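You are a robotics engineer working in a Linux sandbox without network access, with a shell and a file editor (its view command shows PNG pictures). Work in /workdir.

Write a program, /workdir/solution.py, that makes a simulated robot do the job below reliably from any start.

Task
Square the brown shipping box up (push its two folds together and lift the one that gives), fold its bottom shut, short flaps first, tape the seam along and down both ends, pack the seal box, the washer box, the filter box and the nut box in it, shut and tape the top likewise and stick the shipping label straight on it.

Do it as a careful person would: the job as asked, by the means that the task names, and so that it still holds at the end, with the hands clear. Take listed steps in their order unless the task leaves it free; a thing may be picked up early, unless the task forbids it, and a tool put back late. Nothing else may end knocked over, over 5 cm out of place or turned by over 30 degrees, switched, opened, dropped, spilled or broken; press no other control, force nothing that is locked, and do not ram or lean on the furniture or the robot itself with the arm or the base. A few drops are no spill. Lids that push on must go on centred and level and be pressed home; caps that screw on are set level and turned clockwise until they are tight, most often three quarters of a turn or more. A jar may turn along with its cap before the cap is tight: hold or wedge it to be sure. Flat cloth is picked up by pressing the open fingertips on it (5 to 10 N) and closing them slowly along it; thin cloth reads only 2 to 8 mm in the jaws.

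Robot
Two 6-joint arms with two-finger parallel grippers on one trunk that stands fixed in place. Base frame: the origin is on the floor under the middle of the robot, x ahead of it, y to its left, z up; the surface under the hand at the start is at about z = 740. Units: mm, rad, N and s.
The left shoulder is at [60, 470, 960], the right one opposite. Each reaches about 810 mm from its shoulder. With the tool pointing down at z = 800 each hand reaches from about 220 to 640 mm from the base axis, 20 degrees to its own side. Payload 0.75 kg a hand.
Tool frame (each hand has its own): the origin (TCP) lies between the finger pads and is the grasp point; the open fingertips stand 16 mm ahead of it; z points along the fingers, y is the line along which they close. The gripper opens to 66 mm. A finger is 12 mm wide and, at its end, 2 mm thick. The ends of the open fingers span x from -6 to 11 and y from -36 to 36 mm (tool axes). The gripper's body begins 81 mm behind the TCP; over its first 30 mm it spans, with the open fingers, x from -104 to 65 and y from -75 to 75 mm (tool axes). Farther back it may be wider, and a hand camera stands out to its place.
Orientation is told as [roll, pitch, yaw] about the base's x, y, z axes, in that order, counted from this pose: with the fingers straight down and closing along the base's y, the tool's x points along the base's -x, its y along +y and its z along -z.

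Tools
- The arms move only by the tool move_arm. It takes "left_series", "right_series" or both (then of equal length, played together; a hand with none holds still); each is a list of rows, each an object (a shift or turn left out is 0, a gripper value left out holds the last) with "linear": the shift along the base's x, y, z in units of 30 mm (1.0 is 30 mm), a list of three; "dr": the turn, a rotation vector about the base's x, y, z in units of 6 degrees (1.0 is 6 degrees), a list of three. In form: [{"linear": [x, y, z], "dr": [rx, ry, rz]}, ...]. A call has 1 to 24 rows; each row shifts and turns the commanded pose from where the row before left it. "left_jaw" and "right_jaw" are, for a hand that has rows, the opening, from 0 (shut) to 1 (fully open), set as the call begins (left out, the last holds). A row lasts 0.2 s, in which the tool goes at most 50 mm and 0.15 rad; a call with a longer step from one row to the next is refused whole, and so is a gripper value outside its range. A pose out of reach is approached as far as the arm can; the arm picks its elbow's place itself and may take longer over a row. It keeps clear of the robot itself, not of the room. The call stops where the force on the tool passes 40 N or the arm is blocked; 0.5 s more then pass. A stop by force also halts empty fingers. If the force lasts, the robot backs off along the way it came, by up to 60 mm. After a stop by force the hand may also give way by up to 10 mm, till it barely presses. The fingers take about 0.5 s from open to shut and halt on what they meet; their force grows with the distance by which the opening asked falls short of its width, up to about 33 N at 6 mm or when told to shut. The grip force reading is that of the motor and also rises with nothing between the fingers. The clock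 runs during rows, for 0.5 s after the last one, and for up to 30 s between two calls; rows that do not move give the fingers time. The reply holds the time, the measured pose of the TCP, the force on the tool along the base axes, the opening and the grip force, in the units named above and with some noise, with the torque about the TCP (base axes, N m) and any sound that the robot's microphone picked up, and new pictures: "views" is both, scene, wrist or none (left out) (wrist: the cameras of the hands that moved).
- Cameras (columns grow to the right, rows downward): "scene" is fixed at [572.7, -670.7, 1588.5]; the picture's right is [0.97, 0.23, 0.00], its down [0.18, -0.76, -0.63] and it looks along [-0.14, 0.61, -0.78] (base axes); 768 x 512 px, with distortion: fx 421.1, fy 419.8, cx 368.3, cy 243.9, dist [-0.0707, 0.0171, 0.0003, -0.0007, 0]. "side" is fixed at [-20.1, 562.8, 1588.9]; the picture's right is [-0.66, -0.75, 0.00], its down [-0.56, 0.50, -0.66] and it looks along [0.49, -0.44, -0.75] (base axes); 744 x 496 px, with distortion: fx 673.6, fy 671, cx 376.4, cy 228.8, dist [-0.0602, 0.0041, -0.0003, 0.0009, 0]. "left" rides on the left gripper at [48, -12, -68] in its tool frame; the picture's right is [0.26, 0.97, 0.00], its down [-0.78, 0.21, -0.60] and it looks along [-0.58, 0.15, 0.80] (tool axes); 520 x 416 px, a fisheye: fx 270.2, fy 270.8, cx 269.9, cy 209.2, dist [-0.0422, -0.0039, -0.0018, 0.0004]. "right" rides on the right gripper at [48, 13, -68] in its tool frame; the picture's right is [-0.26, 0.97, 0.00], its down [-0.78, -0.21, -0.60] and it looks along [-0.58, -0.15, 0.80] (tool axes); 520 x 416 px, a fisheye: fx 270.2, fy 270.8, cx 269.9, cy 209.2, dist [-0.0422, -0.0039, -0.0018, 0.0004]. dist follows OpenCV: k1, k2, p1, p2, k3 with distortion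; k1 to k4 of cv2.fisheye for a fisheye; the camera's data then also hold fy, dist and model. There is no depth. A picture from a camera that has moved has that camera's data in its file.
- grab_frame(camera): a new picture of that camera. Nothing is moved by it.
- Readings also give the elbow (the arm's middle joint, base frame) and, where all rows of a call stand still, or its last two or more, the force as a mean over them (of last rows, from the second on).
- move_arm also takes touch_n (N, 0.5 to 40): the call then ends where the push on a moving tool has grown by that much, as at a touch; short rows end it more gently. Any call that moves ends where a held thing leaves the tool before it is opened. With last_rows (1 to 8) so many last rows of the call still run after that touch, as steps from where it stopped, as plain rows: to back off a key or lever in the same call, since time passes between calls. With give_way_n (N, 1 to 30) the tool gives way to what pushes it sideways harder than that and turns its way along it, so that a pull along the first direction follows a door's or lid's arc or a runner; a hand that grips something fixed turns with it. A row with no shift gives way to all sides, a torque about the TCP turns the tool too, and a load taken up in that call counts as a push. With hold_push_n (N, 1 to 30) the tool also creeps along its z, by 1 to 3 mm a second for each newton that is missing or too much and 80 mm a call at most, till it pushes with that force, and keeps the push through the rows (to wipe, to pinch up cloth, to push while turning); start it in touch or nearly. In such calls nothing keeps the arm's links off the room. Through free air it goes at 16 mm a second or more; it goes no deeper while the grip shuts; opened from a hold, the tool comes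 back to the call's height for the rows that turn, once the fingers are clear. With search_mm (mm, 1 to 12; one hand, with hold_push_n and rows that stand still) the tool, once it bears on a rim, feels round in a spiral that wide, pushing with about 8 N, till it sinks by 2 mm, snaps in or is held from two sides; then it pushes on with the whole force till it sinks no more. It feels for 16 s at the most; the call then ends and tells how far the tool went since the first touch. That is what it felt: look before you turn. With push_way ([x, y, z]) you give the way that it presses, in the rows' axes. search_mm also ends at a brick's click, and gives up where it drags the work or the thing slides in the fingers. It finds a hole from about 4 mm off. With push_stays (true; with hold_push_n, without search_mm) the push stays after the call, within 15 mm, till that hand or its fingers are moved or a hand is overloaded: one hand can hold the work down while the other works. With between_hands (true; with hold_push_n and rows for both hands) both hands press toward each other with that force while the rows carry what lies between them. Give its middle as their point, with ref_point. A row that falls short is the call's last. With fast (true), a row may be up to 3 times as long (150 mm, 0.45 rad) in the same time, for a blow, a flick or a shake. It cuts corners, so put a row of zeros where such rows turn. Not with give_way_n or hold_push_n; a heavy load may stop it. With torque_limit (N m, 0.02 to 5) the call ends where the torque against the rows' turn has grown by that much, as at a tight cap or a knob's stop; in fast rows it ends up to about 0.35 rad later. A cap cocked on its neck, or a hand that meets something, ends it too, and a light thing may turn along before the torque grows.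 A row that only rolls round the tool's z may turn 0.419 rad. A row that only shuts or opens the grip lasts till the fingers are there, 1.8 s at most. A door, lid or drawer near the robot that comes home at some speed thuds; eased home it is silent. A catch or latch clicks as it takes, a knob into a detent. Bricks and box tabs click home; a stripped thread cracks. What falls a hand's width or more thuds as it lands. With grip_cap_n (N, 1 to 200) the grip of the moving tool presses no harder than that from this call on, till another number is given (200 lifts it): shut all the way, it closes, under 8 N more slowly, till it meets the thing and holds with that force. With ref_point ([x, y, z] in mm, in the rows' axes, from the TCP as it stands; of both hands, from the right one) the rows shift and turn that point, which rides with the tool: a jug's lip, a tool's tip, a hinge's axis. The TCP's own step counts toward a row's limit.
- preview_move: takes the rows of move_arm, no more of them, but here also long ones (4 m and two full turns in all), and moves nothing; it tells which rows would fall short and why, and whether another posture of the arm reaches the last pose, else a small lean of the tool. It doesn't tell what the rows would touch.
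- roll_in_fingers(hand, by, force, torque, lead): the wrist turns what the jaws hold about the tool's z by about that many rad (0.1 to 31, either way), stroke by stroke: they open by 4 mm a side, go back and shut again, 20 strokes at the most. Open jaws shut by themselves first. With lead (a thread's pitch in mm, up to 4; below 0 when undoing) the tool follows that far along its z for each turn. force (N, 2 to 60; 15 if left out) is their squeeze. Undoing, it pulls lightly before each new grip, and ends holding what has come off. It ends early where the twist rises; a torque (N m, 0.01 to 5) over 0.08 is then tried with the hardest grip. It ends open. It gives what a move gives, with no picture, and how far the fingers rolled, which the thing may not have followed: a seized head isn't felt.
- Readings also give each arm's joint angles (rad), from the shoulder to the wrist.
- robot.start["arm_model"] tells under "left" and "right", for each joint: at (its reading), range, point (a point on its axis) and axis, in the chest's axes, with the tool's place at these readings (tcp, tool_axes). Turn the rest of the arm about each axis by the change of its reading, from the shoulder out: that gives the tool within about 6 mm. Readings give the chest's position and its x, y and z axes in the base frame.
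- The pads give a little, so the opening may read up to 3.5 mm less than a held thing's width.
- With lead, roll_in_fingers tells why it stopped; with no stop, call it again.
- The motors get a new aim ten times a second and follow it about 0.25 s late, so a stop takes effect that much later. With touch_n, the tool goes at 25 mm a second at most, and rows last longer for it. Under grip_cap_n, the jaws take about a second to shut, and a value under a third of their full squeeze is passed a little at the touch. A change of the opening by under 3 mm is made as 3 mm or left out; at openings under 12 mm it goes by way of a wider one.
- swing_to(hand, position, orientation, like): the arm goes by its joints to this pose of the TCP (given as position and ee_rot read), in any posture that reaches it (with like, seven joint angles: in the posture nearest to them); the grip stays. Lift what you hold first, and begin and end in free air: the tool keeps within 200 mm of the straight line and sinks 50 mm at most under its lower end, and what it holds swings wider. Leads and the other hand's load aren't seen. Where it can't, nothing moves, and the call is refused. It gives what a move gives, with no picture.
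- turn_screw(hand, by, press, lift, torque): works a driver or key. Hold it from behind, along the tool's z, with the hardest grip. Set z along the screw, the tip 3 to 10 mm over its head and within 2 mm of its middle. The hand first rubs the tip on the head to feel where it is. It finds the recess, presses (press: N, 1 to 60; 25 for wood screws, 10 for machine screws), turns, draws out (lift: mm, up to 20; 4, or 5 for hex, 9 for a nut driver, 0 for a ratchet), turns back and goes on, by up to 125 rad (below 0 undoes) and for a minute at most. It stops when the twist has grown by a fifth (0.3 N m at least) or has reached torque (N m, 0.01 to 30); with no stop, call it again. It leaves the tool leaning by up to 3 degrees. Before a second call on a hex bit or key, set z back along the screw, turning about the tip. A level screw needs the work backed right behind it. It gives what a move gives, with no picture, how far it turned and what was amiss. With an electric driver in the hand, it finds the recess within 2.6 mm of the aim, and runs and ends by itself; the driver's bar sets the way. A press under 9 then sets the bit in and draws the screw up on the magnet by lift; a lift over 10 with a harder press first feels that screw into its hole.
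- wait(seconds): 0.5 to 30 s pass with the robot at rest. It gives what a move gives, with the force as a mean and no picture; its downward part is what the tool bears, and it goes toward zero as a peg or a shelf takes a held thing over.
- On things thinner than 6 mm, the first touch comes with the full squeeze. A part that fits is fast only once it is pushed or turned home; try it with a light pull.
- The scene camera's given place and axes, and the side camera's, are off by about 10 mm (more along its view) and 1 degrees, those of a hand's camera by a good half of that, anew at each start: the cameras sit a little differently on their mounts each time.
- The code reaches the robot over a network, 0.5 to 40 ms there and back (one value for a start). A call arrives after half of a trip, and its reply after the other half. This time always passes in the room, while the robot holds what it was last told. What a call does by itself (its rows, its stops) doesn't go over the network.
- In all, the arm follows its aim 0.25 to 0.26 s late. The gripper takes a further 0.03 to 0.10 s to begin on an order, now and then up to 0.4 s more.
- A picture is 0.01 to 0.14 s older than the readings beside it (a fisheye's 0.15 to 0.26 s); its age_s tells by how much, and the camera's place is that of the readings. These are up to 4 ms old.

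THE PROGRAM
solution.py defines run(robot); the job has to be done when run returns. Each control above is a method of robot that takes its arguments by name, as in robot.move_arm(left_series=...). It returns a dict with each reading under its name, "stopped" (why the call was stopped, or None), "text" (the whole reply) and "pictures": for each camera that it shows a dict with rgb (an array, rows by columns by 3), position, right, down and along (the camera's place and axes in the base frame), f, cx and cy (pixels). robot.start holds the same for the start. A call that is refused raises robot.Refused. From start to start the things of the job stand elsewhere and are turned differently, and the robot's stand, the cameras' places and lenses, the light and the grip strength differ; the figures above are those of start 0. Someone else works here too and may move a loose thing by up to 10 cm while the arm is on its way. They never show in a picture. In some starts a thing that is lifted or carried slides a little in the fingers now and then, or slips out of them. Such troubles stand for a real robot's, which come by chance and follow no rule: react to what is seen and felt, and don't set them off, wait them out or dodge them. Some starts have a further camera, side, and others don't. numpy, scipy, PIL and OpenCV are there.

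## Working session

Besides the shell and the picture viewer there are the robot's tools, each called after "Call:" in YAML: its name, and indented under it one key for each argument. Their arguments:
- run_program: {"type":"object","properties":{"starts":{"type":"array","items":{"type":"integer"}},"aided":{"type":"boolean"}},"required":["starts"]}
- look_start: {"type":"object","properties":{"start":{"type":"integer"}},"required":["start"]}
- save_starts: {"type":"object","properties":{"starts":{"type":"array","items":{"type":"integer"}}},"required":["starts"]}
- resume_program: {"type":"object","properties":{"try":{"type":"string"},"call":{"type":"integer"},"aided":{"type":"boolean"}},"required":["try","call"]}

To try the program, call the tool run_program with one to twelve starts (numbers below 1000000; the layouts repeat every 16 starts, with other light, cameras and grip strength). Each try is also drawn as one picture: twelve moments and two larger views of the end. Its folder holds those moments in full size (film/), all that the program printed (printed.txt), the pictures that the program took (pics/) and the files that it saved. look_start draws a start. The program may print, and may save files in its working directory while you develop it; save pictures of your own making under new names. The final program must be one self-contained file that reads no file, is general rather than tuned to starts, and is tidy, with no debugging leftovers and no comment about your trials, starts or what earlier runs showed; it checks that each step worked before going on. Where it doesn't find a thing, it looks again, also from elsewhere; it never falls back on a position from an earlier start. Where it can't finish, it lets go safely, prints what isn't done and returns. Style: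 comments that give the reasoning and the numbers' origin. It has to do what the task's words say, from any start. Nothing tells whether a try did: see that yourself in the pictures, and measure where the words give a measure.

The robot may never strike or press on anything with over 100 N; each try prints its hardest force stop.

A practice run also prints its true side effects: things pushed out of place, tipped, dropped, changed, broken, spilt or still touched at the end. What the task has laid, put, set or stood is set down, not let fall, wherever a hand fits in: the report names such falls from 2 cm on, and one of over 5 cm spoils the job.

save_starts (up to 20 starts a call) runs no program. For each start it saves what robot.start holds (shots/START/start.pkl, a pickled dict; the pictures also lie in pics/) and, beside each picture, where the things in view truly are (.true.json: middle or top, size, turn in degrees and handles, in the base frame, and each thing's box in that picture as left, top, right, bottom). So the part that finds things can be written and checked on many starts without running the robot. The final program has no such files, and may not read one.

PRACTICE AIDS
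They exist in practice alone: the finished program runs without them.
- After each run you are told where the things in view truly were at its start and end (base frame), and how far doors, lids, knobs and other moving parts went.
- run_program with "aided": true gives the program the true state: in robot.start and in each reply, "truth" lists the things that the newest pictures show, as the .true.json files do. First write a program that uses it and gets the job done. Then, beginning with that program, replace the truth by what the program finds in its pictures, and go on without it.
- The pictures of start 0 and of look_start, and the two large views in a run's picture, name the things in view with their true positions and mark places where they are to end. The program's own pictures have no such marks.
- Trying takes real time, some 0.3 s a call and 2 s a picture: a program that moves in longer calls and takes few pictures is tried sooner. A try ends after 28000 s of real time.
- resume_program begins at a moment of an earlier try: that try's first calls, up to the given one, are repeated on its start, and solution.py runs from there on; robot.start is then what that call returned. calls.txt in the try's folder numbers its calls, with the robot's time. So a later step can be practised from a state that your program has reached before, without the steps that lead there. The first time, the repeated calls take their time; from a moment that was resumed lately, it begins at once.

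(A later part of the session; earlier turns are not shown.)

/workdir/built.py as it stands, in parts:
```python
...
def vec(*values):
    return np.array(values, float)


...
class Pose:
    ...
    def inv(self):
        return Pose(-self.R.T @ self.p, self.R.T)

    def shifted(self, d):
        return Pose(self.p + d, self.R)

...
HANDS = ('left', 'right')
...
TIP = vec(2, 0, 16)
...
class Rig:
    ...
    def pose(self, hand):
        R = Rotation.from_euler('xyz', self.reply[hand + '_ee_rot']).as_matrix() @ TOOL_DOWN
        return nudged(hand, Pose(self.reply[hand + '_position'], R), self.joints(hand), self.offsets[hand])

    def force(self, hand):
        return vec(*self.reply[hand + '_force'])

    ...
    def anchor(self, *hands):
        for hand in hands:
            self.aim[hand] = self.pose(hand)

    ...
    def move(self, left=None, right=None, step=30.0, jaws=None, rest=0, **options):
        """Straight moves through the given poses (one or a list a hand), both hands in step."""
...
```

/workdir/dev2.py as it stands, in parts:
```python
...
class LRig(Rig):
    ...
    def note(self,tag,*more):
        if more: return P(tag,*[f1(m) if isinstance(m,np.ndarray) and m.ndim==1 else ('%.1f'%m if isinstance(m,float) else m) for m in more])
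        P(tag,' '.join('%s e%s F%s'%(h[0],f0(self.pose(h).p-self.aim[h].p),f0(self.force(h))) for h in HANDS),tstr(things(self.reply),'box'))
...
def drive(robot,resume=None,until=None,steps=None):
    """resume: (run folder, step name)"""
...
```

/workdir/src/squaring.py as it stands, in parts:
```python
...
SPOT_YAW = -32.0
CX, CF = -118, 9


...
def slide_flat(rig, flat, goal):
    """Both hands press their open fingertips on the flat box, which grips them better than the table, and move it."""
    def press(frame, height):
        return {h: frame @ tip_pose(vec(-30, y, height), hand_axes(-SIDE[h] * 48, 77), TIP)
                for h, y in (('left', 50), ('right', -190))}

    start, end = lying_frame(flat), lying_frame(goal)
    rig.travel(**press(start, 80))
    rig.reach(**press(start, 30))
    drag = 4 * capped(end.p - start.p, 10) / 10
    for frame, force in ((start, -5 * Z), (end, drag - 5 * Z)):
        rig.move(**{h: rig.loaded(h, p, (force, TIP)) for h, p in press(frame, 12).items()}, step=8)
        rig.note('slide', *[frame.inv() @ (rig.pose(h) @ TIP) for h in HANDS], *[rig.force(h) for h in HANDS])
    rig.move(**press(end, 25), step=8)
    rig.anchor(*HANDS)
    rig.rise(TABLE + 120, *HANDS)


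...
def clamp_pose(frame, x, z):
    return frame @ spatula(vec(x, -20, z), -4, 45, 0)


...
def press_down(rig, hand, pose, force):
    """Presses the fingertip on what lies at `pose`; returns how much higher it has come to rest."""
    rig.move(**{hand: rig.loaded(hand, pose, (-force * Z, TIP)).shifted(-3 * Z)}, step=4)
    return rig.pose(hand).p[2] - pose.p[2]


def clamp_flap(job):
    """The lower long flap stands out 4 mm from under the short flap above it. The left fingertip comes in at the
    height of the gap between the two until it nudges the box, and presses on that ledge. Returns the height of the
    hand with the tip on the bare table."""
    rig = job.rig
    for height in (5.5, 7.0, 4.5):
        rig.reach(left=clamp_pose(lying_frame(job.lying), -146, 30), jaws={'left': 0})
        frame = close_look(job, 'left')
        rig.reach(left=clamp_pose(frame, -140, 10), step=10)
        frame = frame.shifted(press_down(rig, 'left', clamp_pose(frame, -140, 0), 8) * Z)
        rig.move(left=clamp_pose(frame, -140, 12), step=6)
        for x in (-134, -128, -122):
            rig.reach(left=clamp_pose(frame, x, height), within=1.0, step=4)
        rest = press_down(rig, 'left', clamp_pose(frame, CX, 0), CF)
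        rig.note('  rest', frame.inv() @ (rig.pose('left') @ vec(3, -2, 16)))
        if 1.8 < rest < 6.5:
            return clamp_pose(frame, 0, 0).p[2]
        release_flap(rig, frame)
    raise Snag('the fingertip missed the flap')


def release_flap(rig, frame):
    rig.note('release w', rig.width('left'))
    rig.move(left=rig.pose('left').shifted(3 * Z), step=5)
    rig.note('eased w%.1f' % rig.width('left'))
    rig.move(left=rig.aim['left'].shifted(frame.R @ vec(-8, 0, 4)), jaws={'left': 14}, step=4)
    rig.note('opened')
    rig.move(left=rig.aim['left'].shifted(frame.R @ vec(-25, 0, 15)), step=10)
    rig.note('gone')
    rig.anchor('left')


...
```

```bash
cd /workdir; for d in runs/083_*; do echo $d; sed -n '/=== square/,$p' $d/log.txt | grep -vE "box (left|right) q|^flat" | cut -c1-150; done
```

```text
runs/083_start1
=== square_box t30 n28
  see#8 the lying box q0.95 n247 [395 5 740 13 2] | [388 7 742] y-77.0 t0 c2 
slide [-31.9 52.8 11.0] [-32.6 -191.0 15.2] [-4.0 6.6 14.0] [-0.9 -3.0 16.3]
slide [-24.6 53.2 11.5] [-26.2 -189.8 15.5] [-6.5 2.0 6.9] [-8.0 -8.7 10.1]
  see#9 the lying box q0.96 n246 [479 71 740 1 2] | [472 71 742] y-89.0 t0 c2 
  rest [-120.0 -20.0 2.9]
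  in [-74.7 -257.3 2.2]
lifted 100 left 2.8 l e[8 -11 23] F[-2 7 21] r e[5 -1 -5] F[-5 -7 1] [485 71 742] y-89.0 t0 c100 
  see#12 the lying box q0.80 n92 [493 73 740 1 48] | [485 71 742] y-89.0 t0 c49 
deep l e[8 -11 23] F[-1 3 20] r e[4 -10 -2] F[-10 -14 7] [485 71 742] y-88.0 t0 c135 
  see#13 the lying box q0.85 n74 [493 72 740 2 93] | [486 73 742] y-88.0 t0 c93 
release w 0.0
eased w0.0 l e[0 -0 -1] F[-0 -0 -4] r e[0 -2 -1] F[6 5 1] [487 73 742] y-88.0 t0 c93 
opened l e[0 3 -4] F[4 -8 -6] r e[-0 -2 -2] F[7 6 0] [487 73 742] y-88.0 t0 c93 
gone l e[-3 2 -4] F[3 -7 -7] r e[-0 -2 -2] F[5 5 -0] [487 73 742] y-88.0 t0 c93 
  see#14 the lying box q0.82 n102 [493 72 740 2 93] | [487 73 742] y-88.0 t0 c93 
=== stand_up t164 n108
runs/083_start12
=== square_box t31 n28
  see#8 the lying box q0.93 n249 [407 81 740 -18 2] | [402 85 742] y-107.0 t0 c2 
slide [-32.6 52.0 12.0] [-30.6 -191.4 13.5] [-2.5 3.3 15.2] [-2.6 -5.4 17.6]
slide [-27.9 54.0 12.8] [-30.3 -182.8 14.1] [-7.5 1.0 7.1] [-7.9 -8.9 9.3]
  see#9 the lying box q0.94 n214 [476 130 740 -6 3] | [470 136 742] y-95.0 t0 c2 
  rest [-117.7 -20.9 3.2]
  in [-76.0 -257.0 2.5]
lifted 100 left 2.6 l e[9 -10 19] F[-4 4 21] r e[7 1 -6] F[-5 -7 0] [482 136 742] y-93.0 t0 c101 
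  see#12 the lying box q0.73 n81 [489 133 740 -4 50] | [482 136 742] y-93.0 t0 c51 
deep l e[11 -9 19] F[-2 3 19] r e[9 -6 -1] F[-9 -17 8] [484 138 742] y-93.0 t0 c135 lb=3
  see#13 the lying box q0.85 n100 [492 133 740 -3 93] | [485 139 742] y-92.0 t0 c93 
release w 0.0
eased w0.0 l e[0 -0 -2] F[-1 -3 -5] r e[3 1 -0] F[6 6 -0] [485 139 742] y-92.0 t0 c92 
opened l e[1 5 -1] F[3 -3 -6] r e[3 1 -0] F[6 6 0] [473 146 742] y-93.0 t0 c90 
gone l e[-0 5 -2] F[3 -4 -7] r e[3 1 -0] F[6 6 -0] [446 148 748] y-92.0 t3 c89 
  see#14 the lying box q0.11 n30 [648 30 740 11 52] | [404 241 886] y-56.0 t51 c84 
  see#15 the lying box q0.11 n29 [641 38 740 -5 69] | [301 161 949] y-32.0 t68 c84 fb=-4
   STOP ('sight', 38) stopped in row 8 (left hand): the force on the tool passed its limit a {'left': '[34 0 101 21 62 -45]', 'right': '[43 19 81 15 6
  see#16 the lying box q0.11 n25 [601 -23 740 -5 -1] | [354 215 899] y-50.0 t67 c84 ft=-26
  see#17 the lying box q0.33 n72 [705 3 740 16 119] | [278 238 1056] y-34.0 t68 c74 fb=-4 ft=-25
TROUBLE the lying box was not found
runs/083_start2
=== square_box t32 n28
  see#8 the lying box q0.93 n243 [434 -62 740 -4 2] | [431 -61 742] y-94.0 t0 c2 
slide [-31.0 54.7 10.8] [-31.2 -192.1 14.0] [-0.6 2.5 13.7] [-3.7 -4.3 18.2]
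slide [-28.2 54.9 11.2] [-22.8 -190.7 14.4] [4.2 -9.5 3.2] [-6.9 -7.2 8.6]
  see#9 the lying box q0.92 n206 [475 -23 740 -2 2] | [473 -23 742] y-92.0 t0 c2 
  rest [-119.6 -22.8 3.4]
  in [-73.8 -257.5 2.3]
lifted 100 left 3.4 l e[8 -4 12] F[-0 3 9] r e[1 0 -4] F[-4 -4 0] [485 -11 742] y-86.0 t0 c96 rb=2
  see#12 the lying box q0.87 n105 [489 -9 740 3 46] | [485 -11 742] y-86.0 t0 c46 
deep l e[8 -4 12] F[0 3 8] r e[7 -7 -3] F[-9 -11 6] [485 -11 743] y-86.0 t1 c135 
  see#13 the lying box q0.78 n78 [489 -9 740 4 93] | [486 -10 742] y-86.0 t0 c93 
release w 0.0
eased w0.0 l e[0 -2 0] F[-1 3 -2] r e[4 -1 -1] F[6 3 1] [485 -10 742] y-86.0 t0 c92 
opened l e[0 1 -4] F[4 -10 -6] r e[4 -1 -1] F[6 2 0] [485 -10 742] y-86.0 t0 c92 
gone l e[0 2 -4] F[2 -10 -6] r e[4 -1 -1] F[5 4 0] [485 -10 742] y-86.0 t0 c92 
  see#14 the lying box q0.76 n147 [488 -10 740 4 92] | [485 -10 742] y-86.0 t0 c92 
=== stand_up t166 n112
runs/083_start5
=== square_box t30 n28
  see#8 the lying box q0.95 n211 [502 30 740 2 2] | [500 33 742] y-88.0 t0 c2 
slide [-32.1 52.5 11.7] [-32.6 -192.3 14.9] [-7.0 6.2 14.0] [-8.1 -6.6 16.3]
slide [-28.2 53.7 11.6] [-28.6 -191.6 14.9] [8.2 -3.8 5.6] [8.5 0.9 5.5]
  see#9 the lying box q0.95 n180 [478 31 740 2 2] | [476 34 742] y-88.0 t0 c2 
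  rest [-121.6 -20.1 2.9]
  in [-74.9 -258.1 2.5]
lifted 100 left 2.8 l e[6 -11 26] F[-3 2 20] r e[5 -1 -5] F[-3 -4 1] [482 36 742] y-88.0 t0 c100 
  see#12 the lying box q0.86 n105 [485 34 740 2 50] | [483 36 742] y-88.0 t0 c50 
deep l e[6 -11 26] F[-3 2 19] r e[5 -5 -0] F[-12 -15 6] [483 36 742] y-88.0 t0 c135 
  see#13 the lying box q0.80 n80 [488 36 740 3 93] | [484 38 742] y-87.0 t0 c93 
release w 0.0
eased w0.0 l e[0 1 -2] F[0 -7 -6] r e[1 2 4] F[8 5 1] [485 39 742] y-87.0 t0 c92 
opened l e[4 7 -2] F[3 -8 -4] r e[1 2 4] F[6 5 1] [475 45 742] y-87.0 t0 c90 
gone l e[2 6 -4] F[4 -9 -6] r e[0 2 3] F[6 4 0] [447 44 747] y-87.0 t3 c87 
  see#14 the lying box q0.13 n35 [615 -102 740 6 -8] | [415 138 872] y-65.0 t59 c83 ft=2
  see#15 the lying box q0.22 n51 [667 -13 740 34 3] | [317 78 948] y-39.0 t68 c83 fb=-4
  see#16 the lying box q0.18 n27 [515 186 740 -24 90] | [437 139 849] y-95.0 t61 c90 ft=3
  see#17 the lying box q0.42 n89 [618 123 740 -4 104] | [485 137 867] y-94.0 t88 c90 
TROUBLE the lying box was not found
runs/083_start6
=== square_box t32 n28
  see#8 the lying box q0.98 n280 [424 227 740 -16 2] | [422 221 742] y-107.0 t0 c2 
slide [-32.4 50.9 12.1] [-30.2 -191.9 14.4] [-1.0 0.0 12.3] [0.1 -2.7 16.4]
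slide [-25.5 53.6 13.0] [-30.0 -190.3 14.2] [-4.7 6.3 9.2] [2.8 8.8 5.5]
  see#9 the lying box q0.95 n200 [475 159 740 -4 2] | [473 154 742] y-95.0 t0 c2 
  rest [-117.2 -22.5 3.3]
  in [-75.2 -257.6 2.4]
lifted 100 left 3.3 l e[9 -3 9] F[-1 4 12] r e[3 1 -8] F[-6 -8 1] [485 159 742] y-93.0 t0 c99 
  see#12 the lying box q0.80 n92 [489 168 740 -2 48] | [485 159 742] y-93.0 t0 c49 
deep l e[10 -2 9] F[0 2 11] r e[9 -6 -2] F[-12 -18 6] [487 162 742] y-92.0 t0 c135 
  see#13 the lying box q0.69 n90 [497 170 740 -1 95] | [487 163 742] y-91.0 t0 c93 
  see#14 the lying box q0.67 n74 [493 170 740 -1 93] | [487 163 742] y-91.0 t0 c93 
  see#15 the lying box q0.65 n78 [491 169 740 -1 94] | [487 163 742] y-91.0 t0 c93 
  see#16 the lying box q0.75 n94 [492 171 740 -1 93] | [487 163 742] y-91.0 t0 c93 
release w 0.0
eased w0.0 l e[2 0 -0] F[-1 1 -4] r e[6 4 1] F[-4 -6 -4] [487 163 742] y-91.0 t0 c93 
opened l e[0 3 -1] F[2 -4 -7] r e[6 4 1] F[-4 -6 -4] [486 163 742] y-92.0 t0 c92 
gone l e[1 3 -1] F[2 -4 -6] r e[6 4 1] F[-4 -6 -3] [486 163 742] y-92.0 t0 c92 
  see#17 the lying box q0.78 n171 [490 170 740 -1 92] | [486 163 742] y-92.0 t0 c92 
=== stand_up t175 n107
runs/083_start8
=== square_box t31 n28
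  see#8 the lying box q0.85 n144 [495 6 740 -5 3] | [499 9 742] y-95.0 t0 c2 
slide [-33.5 51.3 10.9] [-30.9 -192.0 13.7] [-7.1 6.7 12.0] [-4.4 -4.8 17.1]
slide [-30.4 54.1 11.3] [-26.4 -188.9 14.2] [6.3 -6.8 2.2] [-3.9 -10.5 10.3]
  see#9 the lying box q0.95 n196 [481 69 740 -3 2] | [484 70 742] y-92.0 t0 c2 
  rest [-118.8 -23.6 3.2]
  in [-74.4 -257.5 2.2]
lifted 100 left 3.2 l e[10 -3 10] F[-1 3 9] r e[5 -1 -7] F[-4 -5 1] [496 82 742] y-87.0 t0 c96 rb=2
  see#12 the lying box q0.83 n105 [494 85 740 2 45] | [496 82 742] y-87.0 t0 c46 
deep l e[11 -2 10] F[2 2 8] r e[11 -7 -1] F[-7 -12 7] [497 85 742] y-87.0 t1 c135 
  see#13 the lying box q0.88 n76 [495 84 740 3 93] | [498 85 742] y-87.0 t0 c93 
release w 0.0
eased w0.0 l e[1 -1 -1] F[-1 2 -2] r e[5 1 -1] F[7 5 0] [498 85 742] y-87.0 t0 c93 
opened l e[1 2 -3] F[3 -6 -7] r e[5 1 -1] F[7 6 1] [497 85 742] y-87.0 t0 c92 
gone l e[2 2 -3] F[3 -8 -6] r e[5 1 -1] F[7 5 -0] [497 85 742] y-87.0 t0 c92 
  see#14 the lying box q0.85 n103 [494 84 740 3 93] | [497 85 742] y-87.0 t0 c92 
=== stand_up t160 n102
```

```bash
cd /workdir && python3 - <<'E'
s=open('src/squaring.py').read()
s=s.replace("rest = press_down(rig, 'left', clamp_pose(frame, CX, 0), CF)","# Pressed harder, the thin fingertip digs into the board's edge and stays caught in it.\n        rest = press_down(rig, 'left', clamp_pose(frame, -119.5, 0), 2.5)")
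s=s.replace("\nCX, CF = -118, 9","")
a=s.index("    rig.note('release w'"); b=s.index("    rig.anchor('left')",a)
s=s[:a]+'''    rig.move(left=rig.pose('left').shifted(3 * Z), step=5)
    rig.move(left=rig.aim['left'].shifted(frame.R @ vec(-25, 0, 20)), step=10)
'''+s[b:]
s=s.replace(", 30), jaws={'left': 0})\n        frame = close_look",", 30))\n        frame = close_look")
s=s.replace("        rig.note('slide', *[frame.inv() @ (rig.pose(h) @ TIP) for h in HANDS], *[rig.force(h) for h in HANDS])\n","")
s=s.replace("clamp_pose(frame, -140, 0), 8)","clamp_pose(frame, -140, 0), 4)")
open('src/squaring.py','w').write(s)
E
cat > solution.py <<'E'
import sys
sys.path.insert(0,'/workdir')
from dev2 import *
def run(robot):
    drive(robot)
E
cp solution.py tmp/driver.py
```

```text
(no output)
```

Call:
run_program:
  starts: [17,18,19,20,22,25]
  aided: true

```text
start 17: the program ran to its end; ended at 526 s after 365 calls; force stops 0; side effects: none; picture: runs/084_start17/film.png
truly, at the start (base frame, mm): brown shipping box middle [388.0, 7.0, 742.0], turned -77.0 degrees; seal box middle [445.0, 306.0, 764.0], turned -10.0 degrees; brown shipping box inside top [344.0, -4.0, 818.0], turned -77.0 degrees; washer box middle [465.0, 404.0, 766.0], turned -15.0 degrees; filter box middle [572.0, 279.0, 763.0], turned -13.0 degrees; nut box middle [593.0, 377.0, 765.0], turned -9.0 degrees; shipping label middle [464.0, -464.0, 821.0], turned -89.0 degrees; brown shipping box back bottom flap middle [336.0, -160.0, 751.0], turned to 0.0 degrees (shut 90.0, open 0.0); brown shipping box back wall middle [422.0, -139.0, 751.0], turned to 178.0 degrees (shut 90.0, open 0.0); brown shipping box front bottom flap middle [301.0, -14.0, 742.0], turned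 to 0.0 degrees (shut 90.0, open 0.0); brown shipping box left bottom flap middle [297.0, 21.0, 748.0], turned to 0.0 degrees (shut 90.0, open 0.0); brown shipping box left wall middle [380.0, 41.0, 748.0], turned to 2.0 degrees (shut 90.0, open 0.0); brown shipping box back top flap middle [509.0, -119.0, 751.0], turned to 0.0 degrees (shut 90.0, open 0.0); brown shipping box front top flap middle [474.0, 27.0, 742.0], turned to 0.0 degrees (shut 90.0, open 0.0); brown shipping box left top flap middle [462.0, 60.0, 748.0], turned to 0.0 degrees (shut 90.0, open 0.0); order board middle [514.0, 342.0, 743.0], turned -102.0 degrees
truly, at the end (base frame, mm): brown shipping box middle [338.0, -48.0, 792.0], turned 148.0 degrees; seal box middle [375.0, -18.0, 764.0], turned -122.0 degrees; brown shipping box inside top [379.0, 17.0, 748.0], turned 148.0 degrees; washer box middle [465.0, 403.0, 766.0], turned -15.0 degrees; filter box middle [572.0, 279.0, 763.0], turned -13.0 degrees; nut box middle [593.0, 377.0, 765.0], turned -9.0 degrees; shipping label middle [464.0, -464.0, 821.0], turned -89.0 degrees; brown shipping box front top flap middle [323.0, -73.0, 868.0], turned to -49.4 degrees (shut 90.0, open 0.0); brown shipping box left top flap middle [471.0, -40.0, 877.0], turned to 0.0 degrees (shut 90.0, open 0.0); brown shipping box right top flap middle [281.0, 78.0, 877.0], turned to -0.0 degrees (shut 90.0, open 0.0); brown shipping box left wall middle [471.0, -40.0, 792.0], turned to 87.6 degrees (shut 90.0, open 0.0); brown shipping box back top flap middle [429.0, 110.0, 868.0], turned to -49.2 degrees (shut 90.0, open 0.0); brown shipping box right wall middle [281.0, 78.0, 792.0], turned to 87.6 degrees (shut 90.0, open 0.0); brown shipping box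 front bottom flap middle [358.0, -16.0, 742.0], turned to 90.2 degrees (shut 90.0, open 0.0); brown shipping box left bottom flap middle [438.0, -21.0, 746.0], turned to 89.9 degrees (shut 90.0, open 0.0); red tape gun middle [421.0, -331.0, 775.0], turned 2.0 degrees
truly, parts that move: brown shipping box back bottom flap turns from 90 (shut) to 0 (open) degrees: 0 at the start, -3.5 to 90.3 on the way, 90.1 at the end; brown shipping box back wall turns from 90 (shut) to 0 (open) degrees: 178 at the start, 45 to 178 on the way, 92.4 at the end; brown shipping box front bottom flap turns from 90 (shut) to 0 (open) degrees: 0 at the start, -3.3 to 90.3 on the way, 90.2 at the end; brown shipping box left bottom flap turns from 90 (shut) to 0 (open) degrees: 0 at the start, -0.3 to 148.8 on the way, 89.9 at the end; brown shipping box left wall turns from 90 (shut) to 0 (open) degrees: 2 at the start, 2 to 135 on the way, 87.6 at the end; brown shipping box back top flap turns from 90 (shut) to 0 (open) degrees: 0 at the start, -90.3 to 5.2 on the way, -49.2 at the end; brown shipping box front top flap turns from 90 (shut) to 0 (open) degrees: 0 at the start, -90.7 to 3.2 on the way, -49.4 at the end; brown shipping box left top flap turns from 90 (shut) to 0 (open) degrees: 0 at the start, 0 to 0 on the way, 0 at the end

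start 18: the program ran to its end; ended at 566 s after 612 calls; force stops 0; side effects: none; picture: runs/084_start18/film.png
truly, at the start (base frame, mm): brown shipping box middle [431.0, -61.0, 742.0], turned -94.0 degrees; seal box middle [535.0, 318.0, 764.0], turned -86.0 degrees; brown shipping box inside top [387.0, -59.0, 818.0], turned -94.0 degrees; washer box middle [635.0, 322.0, 766.0], turned -91.0 degrees; filter box middle [539.0, 188.0, 763.0], turned -89.0 degrees; nut box middle [639.0, 192.0, 765.0], turned -85.0 degrees; shipping label middle [487.0, -555.0, 821.0], turned -87.0 degrees; brown shipping box back bottom flap middle [333.0, -205.0, 751.0], turned to 0.0 degrees (shut 90.0, open 0.0); brown shipping box front bottom flap middle [343.0, -56.0, 742.0], turned to 0.0 degrees (shut 90.0, open 0.0); brown shipping box left bottom flap middle [349.0, -21.0, 748.0], turned to 0.0 degrees (shut 90.0, open 0.0); brown shipping box back wall middle [421.0, -211.0, 751.0], turned to 178.0 degrees (shut 90.0, open 0.0); brown shipping box right bottom flap middle [334.0, -241.0, 744.0], turned to -0.0 degrees (shut 90.0, open 0.0); brown shipping box left wall middle [433.0, -26.0, 748.0], turned to 2.0 degrees (shut 90.0, open 0.0); brown shipping box right wall middle [419.0, -246.0, 744.0], turned to 2.0 degrees (shut 90.0, open 0.0); brown shipping box back top flap middle [510.0, -217.0, 751.0], turned to 0.0 degrees (shut 90.0, open 0.0); brown shipping box front top flap middle [520.0, -67.0, 742.0], turned to 0.0 degrees (shut 90.0, open 0.0)
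truly, at the end (base frame, mm): brown shipping box middle [308.0, -63.0, 742.0], turned -21.0 degrees; seal box middle [535.0, 322.0, 764.0], turned -87.0 degrees; brown shipping box inside top [292.0, -105.0, 818.0], turned -21.0 degrees; washer box middle [635.0, 325.0, 766.0], turned -92.0 degrees; filter box middle [538.0, 193.0, 763.0], turned -90.0 degrees; nut box middle [638.0, 195.0, 765.0], turned -86.0 degrees; shipping label middle [487.0, -555.0, 821.0], turned -87.0 degrees; brown shipping box left top flap middle [293.0, 33.0, 787.0], turned to 0.0 degrees (shut 90.0, open 0.0); brown shipping box back bottom flap middle [394.0, -190.0, 829.0], turned to -0.8 degrees (shut 90.0, open 0.0); brown shipping box back top flap middle [456.0, -24.0, 828.0], turned to 0.1 degrees (shut 90.0, open 0.0); brown shipping box left wall middle [263.0, -46.0, 787.0], turned to 33.4 degrees (shut 90.0, open 0.0); brown shipping box left bottom flap middle [233.0, -126.0, 786.0], turned to 1.5 degrees (shut 90.0, open 0.0); brown shipping box back wall middle [425.0, -107.0, 828.0], turned to 146.6 degrees (shut 90.0, open 0.0); brown shipping box front top flap middle [339.0, 20.0, 742.0], turned to 0.9 degrees (shut 90.0, open 0.0); brown shipping box right bottom flap middle [441.0, -204.0, 783.0], turned to -0.5 degrees (shut 90.0, open 0.0); brown shipping box front bottom flap middle [277.0, -147.0, 742.0], turned to 0.0 degrees (shut 90.0, open 0.0)
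truly, parts that move: brown shipping box back bottom flap turns from 90 (shut) to 0 (open) degrees: 0 at the start, -1.3 to 0.4 on the way, -0.8 at the end; brown shipping box front bottom flap turns from 90 (shut) to 0 (open) degrees: 0 at the start, -2.3 to 0.9 on the way, 0 at the end; brown shipping box left bottom flap turns from 90 (shut) to 0 (open) degrees: 0 at the start, -0.3 to 8.9 on the way, 1.5 at the end; brown shipping box back wall turns from 90 (shut) to 0 (open) degrees: 178 at the start, 84 to 178 on the way, 146.6 at the end; brown shipping box right bottom flap turns from 90 (shut) to 0 (open) degrees: -0 at the start, -1.2 to 3.6 on the way, -0.5 at the end; brown shipping box left wall turns from 90 (shut) to 0 (open) degrees: 2 at the start, 2 to 96 on the way, 33.4 at the end; brown shipping box right wall turns from 90 (shut) to 0 (open) degrees: 2 at the start, 2 to 96 on the way, 33.4 at the end; brown shipping box back top flap turns from 90 (shut) to 0 (open) degrees: 0 at the start, 0 to 0.1 on the way, 0.1 at the end

start 19: the program ran to its end; ended at 558 s after 392 calls; force stops 0; side effects: ct seals was dropped, not set down; seal box was let fall 11 cm into its place; picture: runs/084_start19/film.png
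truly, at the start (base frame, mm): brown shipping box middle [445.0, 50.0, 742.0], turned -110.0 degrees; seal box middle [622.0, 430.0, 764.0], turned 164.0 degrees; brown shipping box inside top [403.0, 65.0, 818.0], turned -110.0 degrees; washer box middle [592.0, 334.0, 766.0], turned 159.0 degrees; filter box middle [499.0, 470.0, 763.0], turned 161.0 degrees; nut box middle [468.0, 375.0, 765.0], turned 165.0 degrees; shipping label middle [482.0, -448.0, 821.0], turned -96.0 degrees; brown shipping box back bottom flap middle [311.0, -61.0, 751.0], turned to 0.0 degrees (shut 90.0, open 0.0); brown shipping box back wall middle [395.0, -91.0, 751.0], turned to 178.0 degrees (shut 90.0, open 0.0); brown shipping box back top flap middle [478.0, -121.0, 751.0], turned to 0.0 degrees (shut 90.0, open 0.0); brown shipping box front bottom flap middle [361.0, 80.0, 742.0], turned to 0.0 degrees (shut 90.0, open 0.0); brown shipping box left bottom flap middle [377.0, 112.0, 748.0], turned to 0.0 degrees (shut 90.0, open 0.0); brown shipping box left wall middle [457.0, 83.0, 748.0], turned to 2.0 degrees (shut 90.0, open 0.0); brown shipping box front top flap middle [529.0, 21.0, 742.0], turned to 0.0 degrees (shut 90.0, open 0.0); brown shipping box left top flap middle [537.0, 55.0, 748.0], turned to 0.0 degrees (shut 90.0, open 0.0); red tape gun middle [456.0, -310.0, 775.0], turned -6.0 degrees
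truly, at the end (base frame, mm): brown shipping box middle [446.0, -118.0, 792.0], turned 147.0 degrees; seal box middle [433.0, -20.0, 765.0], turned 57.0 degrees; brown shipping box inside top [487.0, -54.0, 748.0], turned 147.0 degrees; washer box middle [592.0, 334.0, 766.0], turned 159.0 degrees; filter box middle [499.0, 470.0, 763.0], turned 161.0 degrees; nut box middle [468.0, 375.0, 765.0], turned 165.0 degrees; shipping label middle [482.0, -448.0, 821.0], turned -96.0 degrees; brown shipping box front top flap middle [429.0, -143.0, 867.0], turned to -52.0 degrees (shut 90.0, open 0.0); brown shipping box right top flap middle [390.0, 9.0, 877.0], turned to -1.4 degrees (shut 90.0, open 0.0); brown shipping box left top flap middle [579.0, -112.0, 877.0], turned to -0.0 degrees (shut 90.0, open 0.0); red tape gun middle [457.0, -311.0, 775.0], turned -6.0 degrees; brown shipping box right wall middle [391.0, 9.0, 792.0], turned to 87.4 degrees (shut 90.0, open 0.0); brown shipping box left wall middle [579.0, -112.0, 792.0], turned to 87.4 degrees (shut 90.0, open 0.0); brown shipping box back top flap middle [540.0, 40.0, 867.0], turned to -51.6 degrees (shut 90.0, open 0.0); brown shipping box front bottom flap middle [466.0, -86.0, 742.0], turned to 90.2 degrees (shut 90.0, open 0.0); brown shipping box left bottom flap middle [546.0, -93.0, 746.0], turned to 89.9 degrees (shut 90.0, open 0.0)
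truly, parts that move: brown shipping box back bottom flap turns from 90 (shut) to 0 (open) degrees: 0 at the start, -2.7 to 90.3 on the way, 90.1 at the end; brown shipping box back wall turns from 90 (shut) to 0 (open) degrees: 178 at the start, 45 to 178 on the way, 92.6 at the end; brown shipping box back top flap turns from 90 (shut) to 0 (open) degrees: 0 at the start, -94.3 to 4.6 on the way, -51.6 at the end; brown shipping box front bottom flap turns from 90 (shut) to 0 (open) degrees: 0 at the start, -2.7 to 90.3 on the way, 90.2 at the end; brown shipping box left bottom flap turns from 90 (shut) to 0 (open) degrees: 0 at the start, -0.5 to 148.2 on the way, 89.9 at the end; brown shipping box left wall turns from 90 (shut) to 0 (open) degrees: 2 at the start, 2 to 135 on the way, 87.4 at the end; brown shipping box front top flap turns from 90 (shut) to 0 (open) degrees: 0 at the start, -95.1 to 3.3 on the way, -52 at the end; brown shipping box left top flap turns from 90 (shut) to 0 (open) degrees: 0 at the start, 0 to 0 on the way, -0 at the end

start 20: the program ran to its end; ended at 537 s after 369 calls; force stops 0; side effects: none; picture: runs/084_start20/film.png
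truly, at the start (base frame, mm): brown shipping box middle [410.0, 50.0, 742.0], turned -90.0 degrees; seal box middle [631.0, 421.0, 764.0], turned 150.0 degrees; brown shipping box inside top [365.0, 50.0, 818.0], turned -90.0 degrees; washer box middle [579.0, 336.0, 766.0], turned 145.0 degrees; filter box middle [521.0, 489.0, 763.0], turned 147.0 degrees; nut box middle [468.0, 405.0, 765.0], turned 151.0 degrees; shipping label middle [450.0, -450.0, 821.0], turned -90.0 degrees; order board middle [554.0, 410.0, 743.0], turned 58.0 degrees; brown shipping box back bottom flap middle [321.0, -100.0, 751.0], turned to 0.0 degrees (shut 90.0, open 0.0); brown shipping box right bottom flap middle [325.0, -135.0, 744.0], turned to -0.0 degrees (shut 90.0, open 0.0); brown shipping box front bottom flap middle [321.0, 50.0, 742.0], turned to 0.0 degrees (shut 90.0, open 0.0); brown shipping box back wall middle [410.0, -100.0, 751.0], turned to 178.0 degrees (shut 90.0, open 0.0); brown shipping box left bottom flap middle [325.0, 85.0, 748.0], turned to 0.0 degrees (shut 90.0, open 0.0); brown shipping box right wall middle [410.0, -135.0, 744.0], turned to 2.0 degrees (shut 90.0, open 0.0); brown shipping box left wall middle [410.0, 85.0, 748.0], turned to 2.0 degrees (shut 90.0, open 0.0); wiping cloth middle [424.0, 690.0, 766.0], its own corners [[525.0, 655.0, 742.0], [426.0, 685.0, 741.0], [296.0, 760.0, 741.0], [421.0, 651.0, 781.0]], 17% lying open
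truly, at the end (base frame, mm): brown shipping box middle [362.0, -59.0, 792.0], turned 149.0 degrees; seal box middle [401.0, -32.0, 764.0], turned 58.0 degrees; brown shipping box inside top [402.0, 6.0, 748.0], turned 149.0 degrees; washer box middle [579.0, 336.0, 766.0], turned 145.0 degrees; filter box middle [521.0, 489.0, 763.0], turned 147.0 degrees; nut box middle [468.0, 405.0, 765.0], turned 151.0 degrees; shipping label middle [450.0, -450.0, 821.0], turned -90.0 degrees; brown shipping box front top flap middle [347.0, -84.0, 868.0], turned to -48.6 degrees (shut 90.0, open 0.0); brown shipping box left top flap middle [495.0, -51.0, 877.0], turned to -0.0 degrees (shut 90.0, open 0.0); brown shipping box right top flap middle [304.0, 66.0, 877.0], turned to 0.0 degrees (shut 90.0, open 0.0); brown shipping box left wall middle [495.0, -51.0, 792.0], turned to 87.8 degrees (shut 90.0, open 0.0); brown shipping box back top flap middle [453.0, 100.0, 867.0], turned to -50.2 degrees (shut 90.0, open 0.0); brown shipping box right wall middle [304.0, 66.0, 792.0], turned to 87.8 degrees (shut 90.0, open 0.0); red tape gun middle [410.0, -315.0, 775.0], turned 0.0 degrees; brown shipping box front bottom flap middle [382.0, -27.0, 742.0], turned to 90.2 degrees (shut 90.0, open 0.0); brown shipping box left bottom flap middle [462.0, -32.0, 746.0], turned to 89.9 degrees (shut 90.0, open 0.0)
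truly, parts that move: brown shipping box back bottom flap turns from 90 (shut) to 0 (open) degrees: 0 at the start, -3.1 to 90.3 on the way, 90.1 at the end; brown shipping box right bottom flap turns from 90 (shut) to 0 (open) degrees: -0 at the start, -0 to 150.1 on the way, 89.9 at the end; brown shipping box front bottom flap turns from 90 (shut) to 0 (open) degrees: 0 at the start, -3.5 to 90.3 on the way, 90.2 at the end; brown shipping box back wall turns from 90 (shut) to 0 (open) degrees: 178 at the start, 45 to 178 on the way, 92.2 at the end; brown shipping box left bottom flap turns from 90 (shut) to 0 (open) degrees: 0 at the start, 0 to 149 on the way, 89.9 at the end; brown shipping box right wall turns from 90 (shut) to 0 (open) degrees: 2 at the start, 2 to 135 on the way, 87.8 at the end; brown shipping box left wall turns from 90 (shut) to 0 (open) degrees: 2 at the start, 2 to 100.2 on the way, 87.8 at the end; brown shipping box right top flap turns from 90 (shut) to 0 (open) degrees: -0 at the start, -0 to -0 on the way, 0 at the end

start 22: the program ran to its end; ended at 1203 s after 877 calls; force stops 0; side effects: none; picture: runs/084_start22/film.png
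truly, at the start (base frame, mm): brown shipping box middle [422.0, 221.0, 742.0], turned -107.0 degrees; seal box middle [540.0, 552.0, 764.0], turned -175.0 degrees; brown shipping box inside top [379.0, 234.0, 818.0], turned -107.0 degrees; washer box middle [544.0, 452.0, 766.0], turned 180.0 degrees; filter box middle [410.0, 546.0, 763.0], turned -178.0 degrees; nut box middle [415.0, 446.0, 765.0], turned -174.0 degrees; shipping label middle [475.0, -368.0, 821.0], turned -90.0 degrees; brown shipping box right bottom flap middle [286.0, 69.0, 744.0], turned to -0.0 degrees (shut 90.0, open 0.0); brown shipping box back bottom flap middle [292.0, 104.0, 751.0], turned to 0.0 degrees (shut 90.0, open 0.0); brown shipping box right wall middle [367.0, 44.0, 744.0], turned to 2.0 degrees (shut 90.0, open 0.0); brown shipping box back wall middle [377.0, 78.0, 751.0], turned to 178.0 degrees (shut 90.0, open 0.0); brown shipping box back top flap middle [462.0, 52.0, 751.0], turned to 0.0 degrees (shut 90.0, open 0.0); brown shipping box front bottom flap middle [337.0, 247.0, 742.0], turned to 0.0 degrees (shut 90.0, open 0.0); order board middle [482.0, 500.0, 743.0], turned 93.0 degrees; brown shipping box left bottom flap middle [351.0, 280.0, 748.0], turned to 0.0 degrees (shut 90.0, open 0.0); brown shipping box left wall middle [432.0, 255.0, 748.0], turned to 2.0 degrees (shut 90.0, open 0.0)
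truly, at the end (base frame, mm): brown shipping box middle [360.0, -61.0, 792.0], turned 150.0 degrees; seal box middle [400.0, -25.0, 764.0], turned 61.0 degrees; brown shipping box inside top [399.0, 6.0, 748.0], turned 150.0 degrees; washer box middle [418.0, 42.0, 767.0], turned 151.0 degrees; filter box middle [342.0, -2.0, 764.0], turned 65.0 degrees; nut box middle [380.0, -17.0, 800.0], turned 62.0 degrees; shipping label middle [389.0, -22.0, 845.0], turned -118.0 degrees; label feeder middle [501.0, -368.0, 783.0], turned -90.0 degrees; tape gun board middle [440.0, -303.0, 743.0], turned -90.0 degrees; red tape gun middle [435.0, -244.0, 775.0], turned 2.0 degrees; order board middle [482.0, 500.0, 743.0], turned 93.0 degrees; brown shipping box right top flap middle [334.0, 44.0, 839.0], turned to 90.0 degrees (shut 90.0, open 0.0); brown shipping box back top flap middle [415.0, 41.0, 843.0], turned to 90.2 degrees (shut 90.0, open 0.0)
truly, parts that move: brown shipping box right bottom flap turns from 90 (shut) to 0 (open) degrees: -0 at the start, -0 to 150.2 on the way, 89.7 at the end; brown shipping box back bottom flap turns from 90 (shut) to 0 (open) degrees: 0 at the start, -4 to 90.3 on the way, 90 at the end; brown shipping box right wall turns from 90 (shut) to 0 (open) degrees: 2 at the start, 2 to 135 on the way, 88.5 at the end; brown shipping box back wall turns from 90 (shut) to 0 (open) degrees: 178 at the start, 45 to 178 on the way, 91.5 at the end; brown shipping box back top flap turns from 90 (shut) to 0 (open) degrees: 0 at the start, -93.3 to 90.4 on the way, 90.2 at the end; brown shipping box front bottom flap turns from 90 (shut) to 0 (open) degrees: 0 at the start, -3.3 to 90.3 on the way, 90 at the end; brown shipping box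 left bottom flap turns from 90 (shut) to 0 (open) degrees: 0 at the start, -2.2 to 148.6 on the way, 89.7 at the end; brown shipping box left wall turns from 90 (shut) to 0 (open) degrees: 2 at the start, 2 to 98.6 on the way, 88.5 at the end

start 25: the program ran to its end; ended at 652 s after 434 calls; force stops 0; side effects: none; picture: runs/084_start25/film.png
truly, at the start (base frame, mm): brown shipping box middle [447.0, 26.0, 742.0], turned -81.0 degrees; seal box middle [623.0, 387.0, 764.0], turned -154.0 degrees; brown shipping box inside top [403.0, 19.0, 818.0], turned -81.0 degrees; washer box middle [664.0, 296.0, 766.0], turned -159.0 degrees; filter box middle [504.0, 334.0, 763.0], turned -157.0 degrees; nut box middle [545.0, 242.0, 765.0], turned -153.0 degrees; shipping label middle [488.0, -503.0, 821.0], turned -93.0 degrees; brown shipping box back bottom flap middle [382.0, -136.0, 751.0], turned to 0.0 degrees (shut 90.0, open 0.0); brown shipping box right bottom flap middle [392.0, -170.0, 744.0], turned to -0.0 degrees (shut 90.0, open 0.0); brown shipping box front bottom flap middle [359.0, 12.0, 742.0], turned to 0.0 degrees (shut 90.0, open 0.0); brown shipping box back wall middle [470.0, -122.0, 751.0], turned to 178.0 degrees (shut 90.0, open 0.0); brown shipping box left bottom flap middle [357.0, 47.0, 748.0], turned to 0.0 degrees (shut 90.0, open 0.0); brown shipping box right wall middle [476.0, -157.0, 744.0], turned to 2.0 degrees (shut 90.0, open 0.0); brown shipping box left wall middle [441.0, 61.0, 748.0], turned to 2.0 degrees (shut 90.0, open 0.0); brown shipping box back top flap middle [558.0, -108.0, 751.0], turned to 0.0 degrees (shut 90.0, open 0.0); brown shipping box right top flap middle [560.0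, -143.0, 744.0], turned to -0.0 degrees (shut 90.0, open 0.0)
truly, at the end (base frame, mm): brown shipping box middle [351.0, -42.0, 792.0], turned 147.0 degrees; seal box middle [391.0, -14.0, 764.0], turned 58.0 degrees; brown shipping box inside top [393.0, 22.0, 748.0], turned 147.0 degrees; washer box middle [663.0, 298.0, 766.0], turned -160.0 degrees; filter box middle [504.0, 338.0, 763.0], turned -158.0 degrees; nut box middle [543.0, 253.0, 765.0], turned -158.0 degrees; shipping label middle [488.0, -503.0, 821.0], turned -93.0 degrees; brown shipping box front top flap middle [335.0, -67.0, 867.0], turned to -51.1 degrees (shut 90.0, open 0.0); brown shipping box left top flap middle [484.0, -36.0, 877.0], turned to 0.8 degrees (shut 90.0, open 0.0); brown shipping box right top flap middle [296.0, 84.0, 877.0], turned to 0.0 degrees (shut 90.0, open 0.0); brown shipping box left wall middle [484.0, -36.0, 792.0], turned to 87.4 degrees (shut 90.0, open 0.0); brown shipping box back top flap middle [444.0, 115.0, 868.0], turned to -48.8 degrees (shut 90.0, open 0.0); brown shipping box front bottom flap middle [372.0, -10.0, 742.0], turned to 90.2 degrees (shut 90.0, open 0.0); brown shipping box right wall middle [296.0, 84.0, 792.0], turned to 87.4 degrees (shut 90.0, open 0.0); brown shipping box left bottom flap middle [451.0, -17.0, 746.0], turned to 89.9 degrees (shut 90.0, open 0.0); brown shipping box back wall middle [429.0, 91.0, 792.0], turned to 92.6 degrees (shut 90.0, open 0.0)
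truly, parts that move: brown shipping box back bottom flap turns from 90 (shut) to 0 (open) degrees: 0 at the start, -3.4 to 90.3 on the way, 90.1 at the end; brown shipping box right bottom flap turns from 90 (shut) to 0 (open) degrees: -0 at the start, -0 to 149.6 on the way, 89.9 at the end; brown shipping box front bottom flap turns from 90 (shut) to 0 (open) degrees: 0 at the start, -3.6 to 90.3 on the way, 90.2 at the end; brown shipping box back wall turns from 90 (shut) to 0 (open) degrees: 178 at the start, 45 to 178 on the way, 92.6 at the end; brown shipping box left bottom flap turns from 90 (shut) to 0 (open) degrees: 0 at the start, 0 to 149 on the way, 89.9 at the end; brown shipping box right wall turns from 90 (shut) to 0 (open) degrees: 2 at the start, 2 to 135 on the way, 87.4 at the end; brown shipping box left wall turns from 90 (shut) to 0 (open) degrees: 2 at the start, 2 to 135 on the way, 87.4 at the end; brown shipping box back top flap turns from 90 (shut) to 0 (open) degrees: 0 at the start, -89.9 to 6.8 on the way, -48.8 at the end
```

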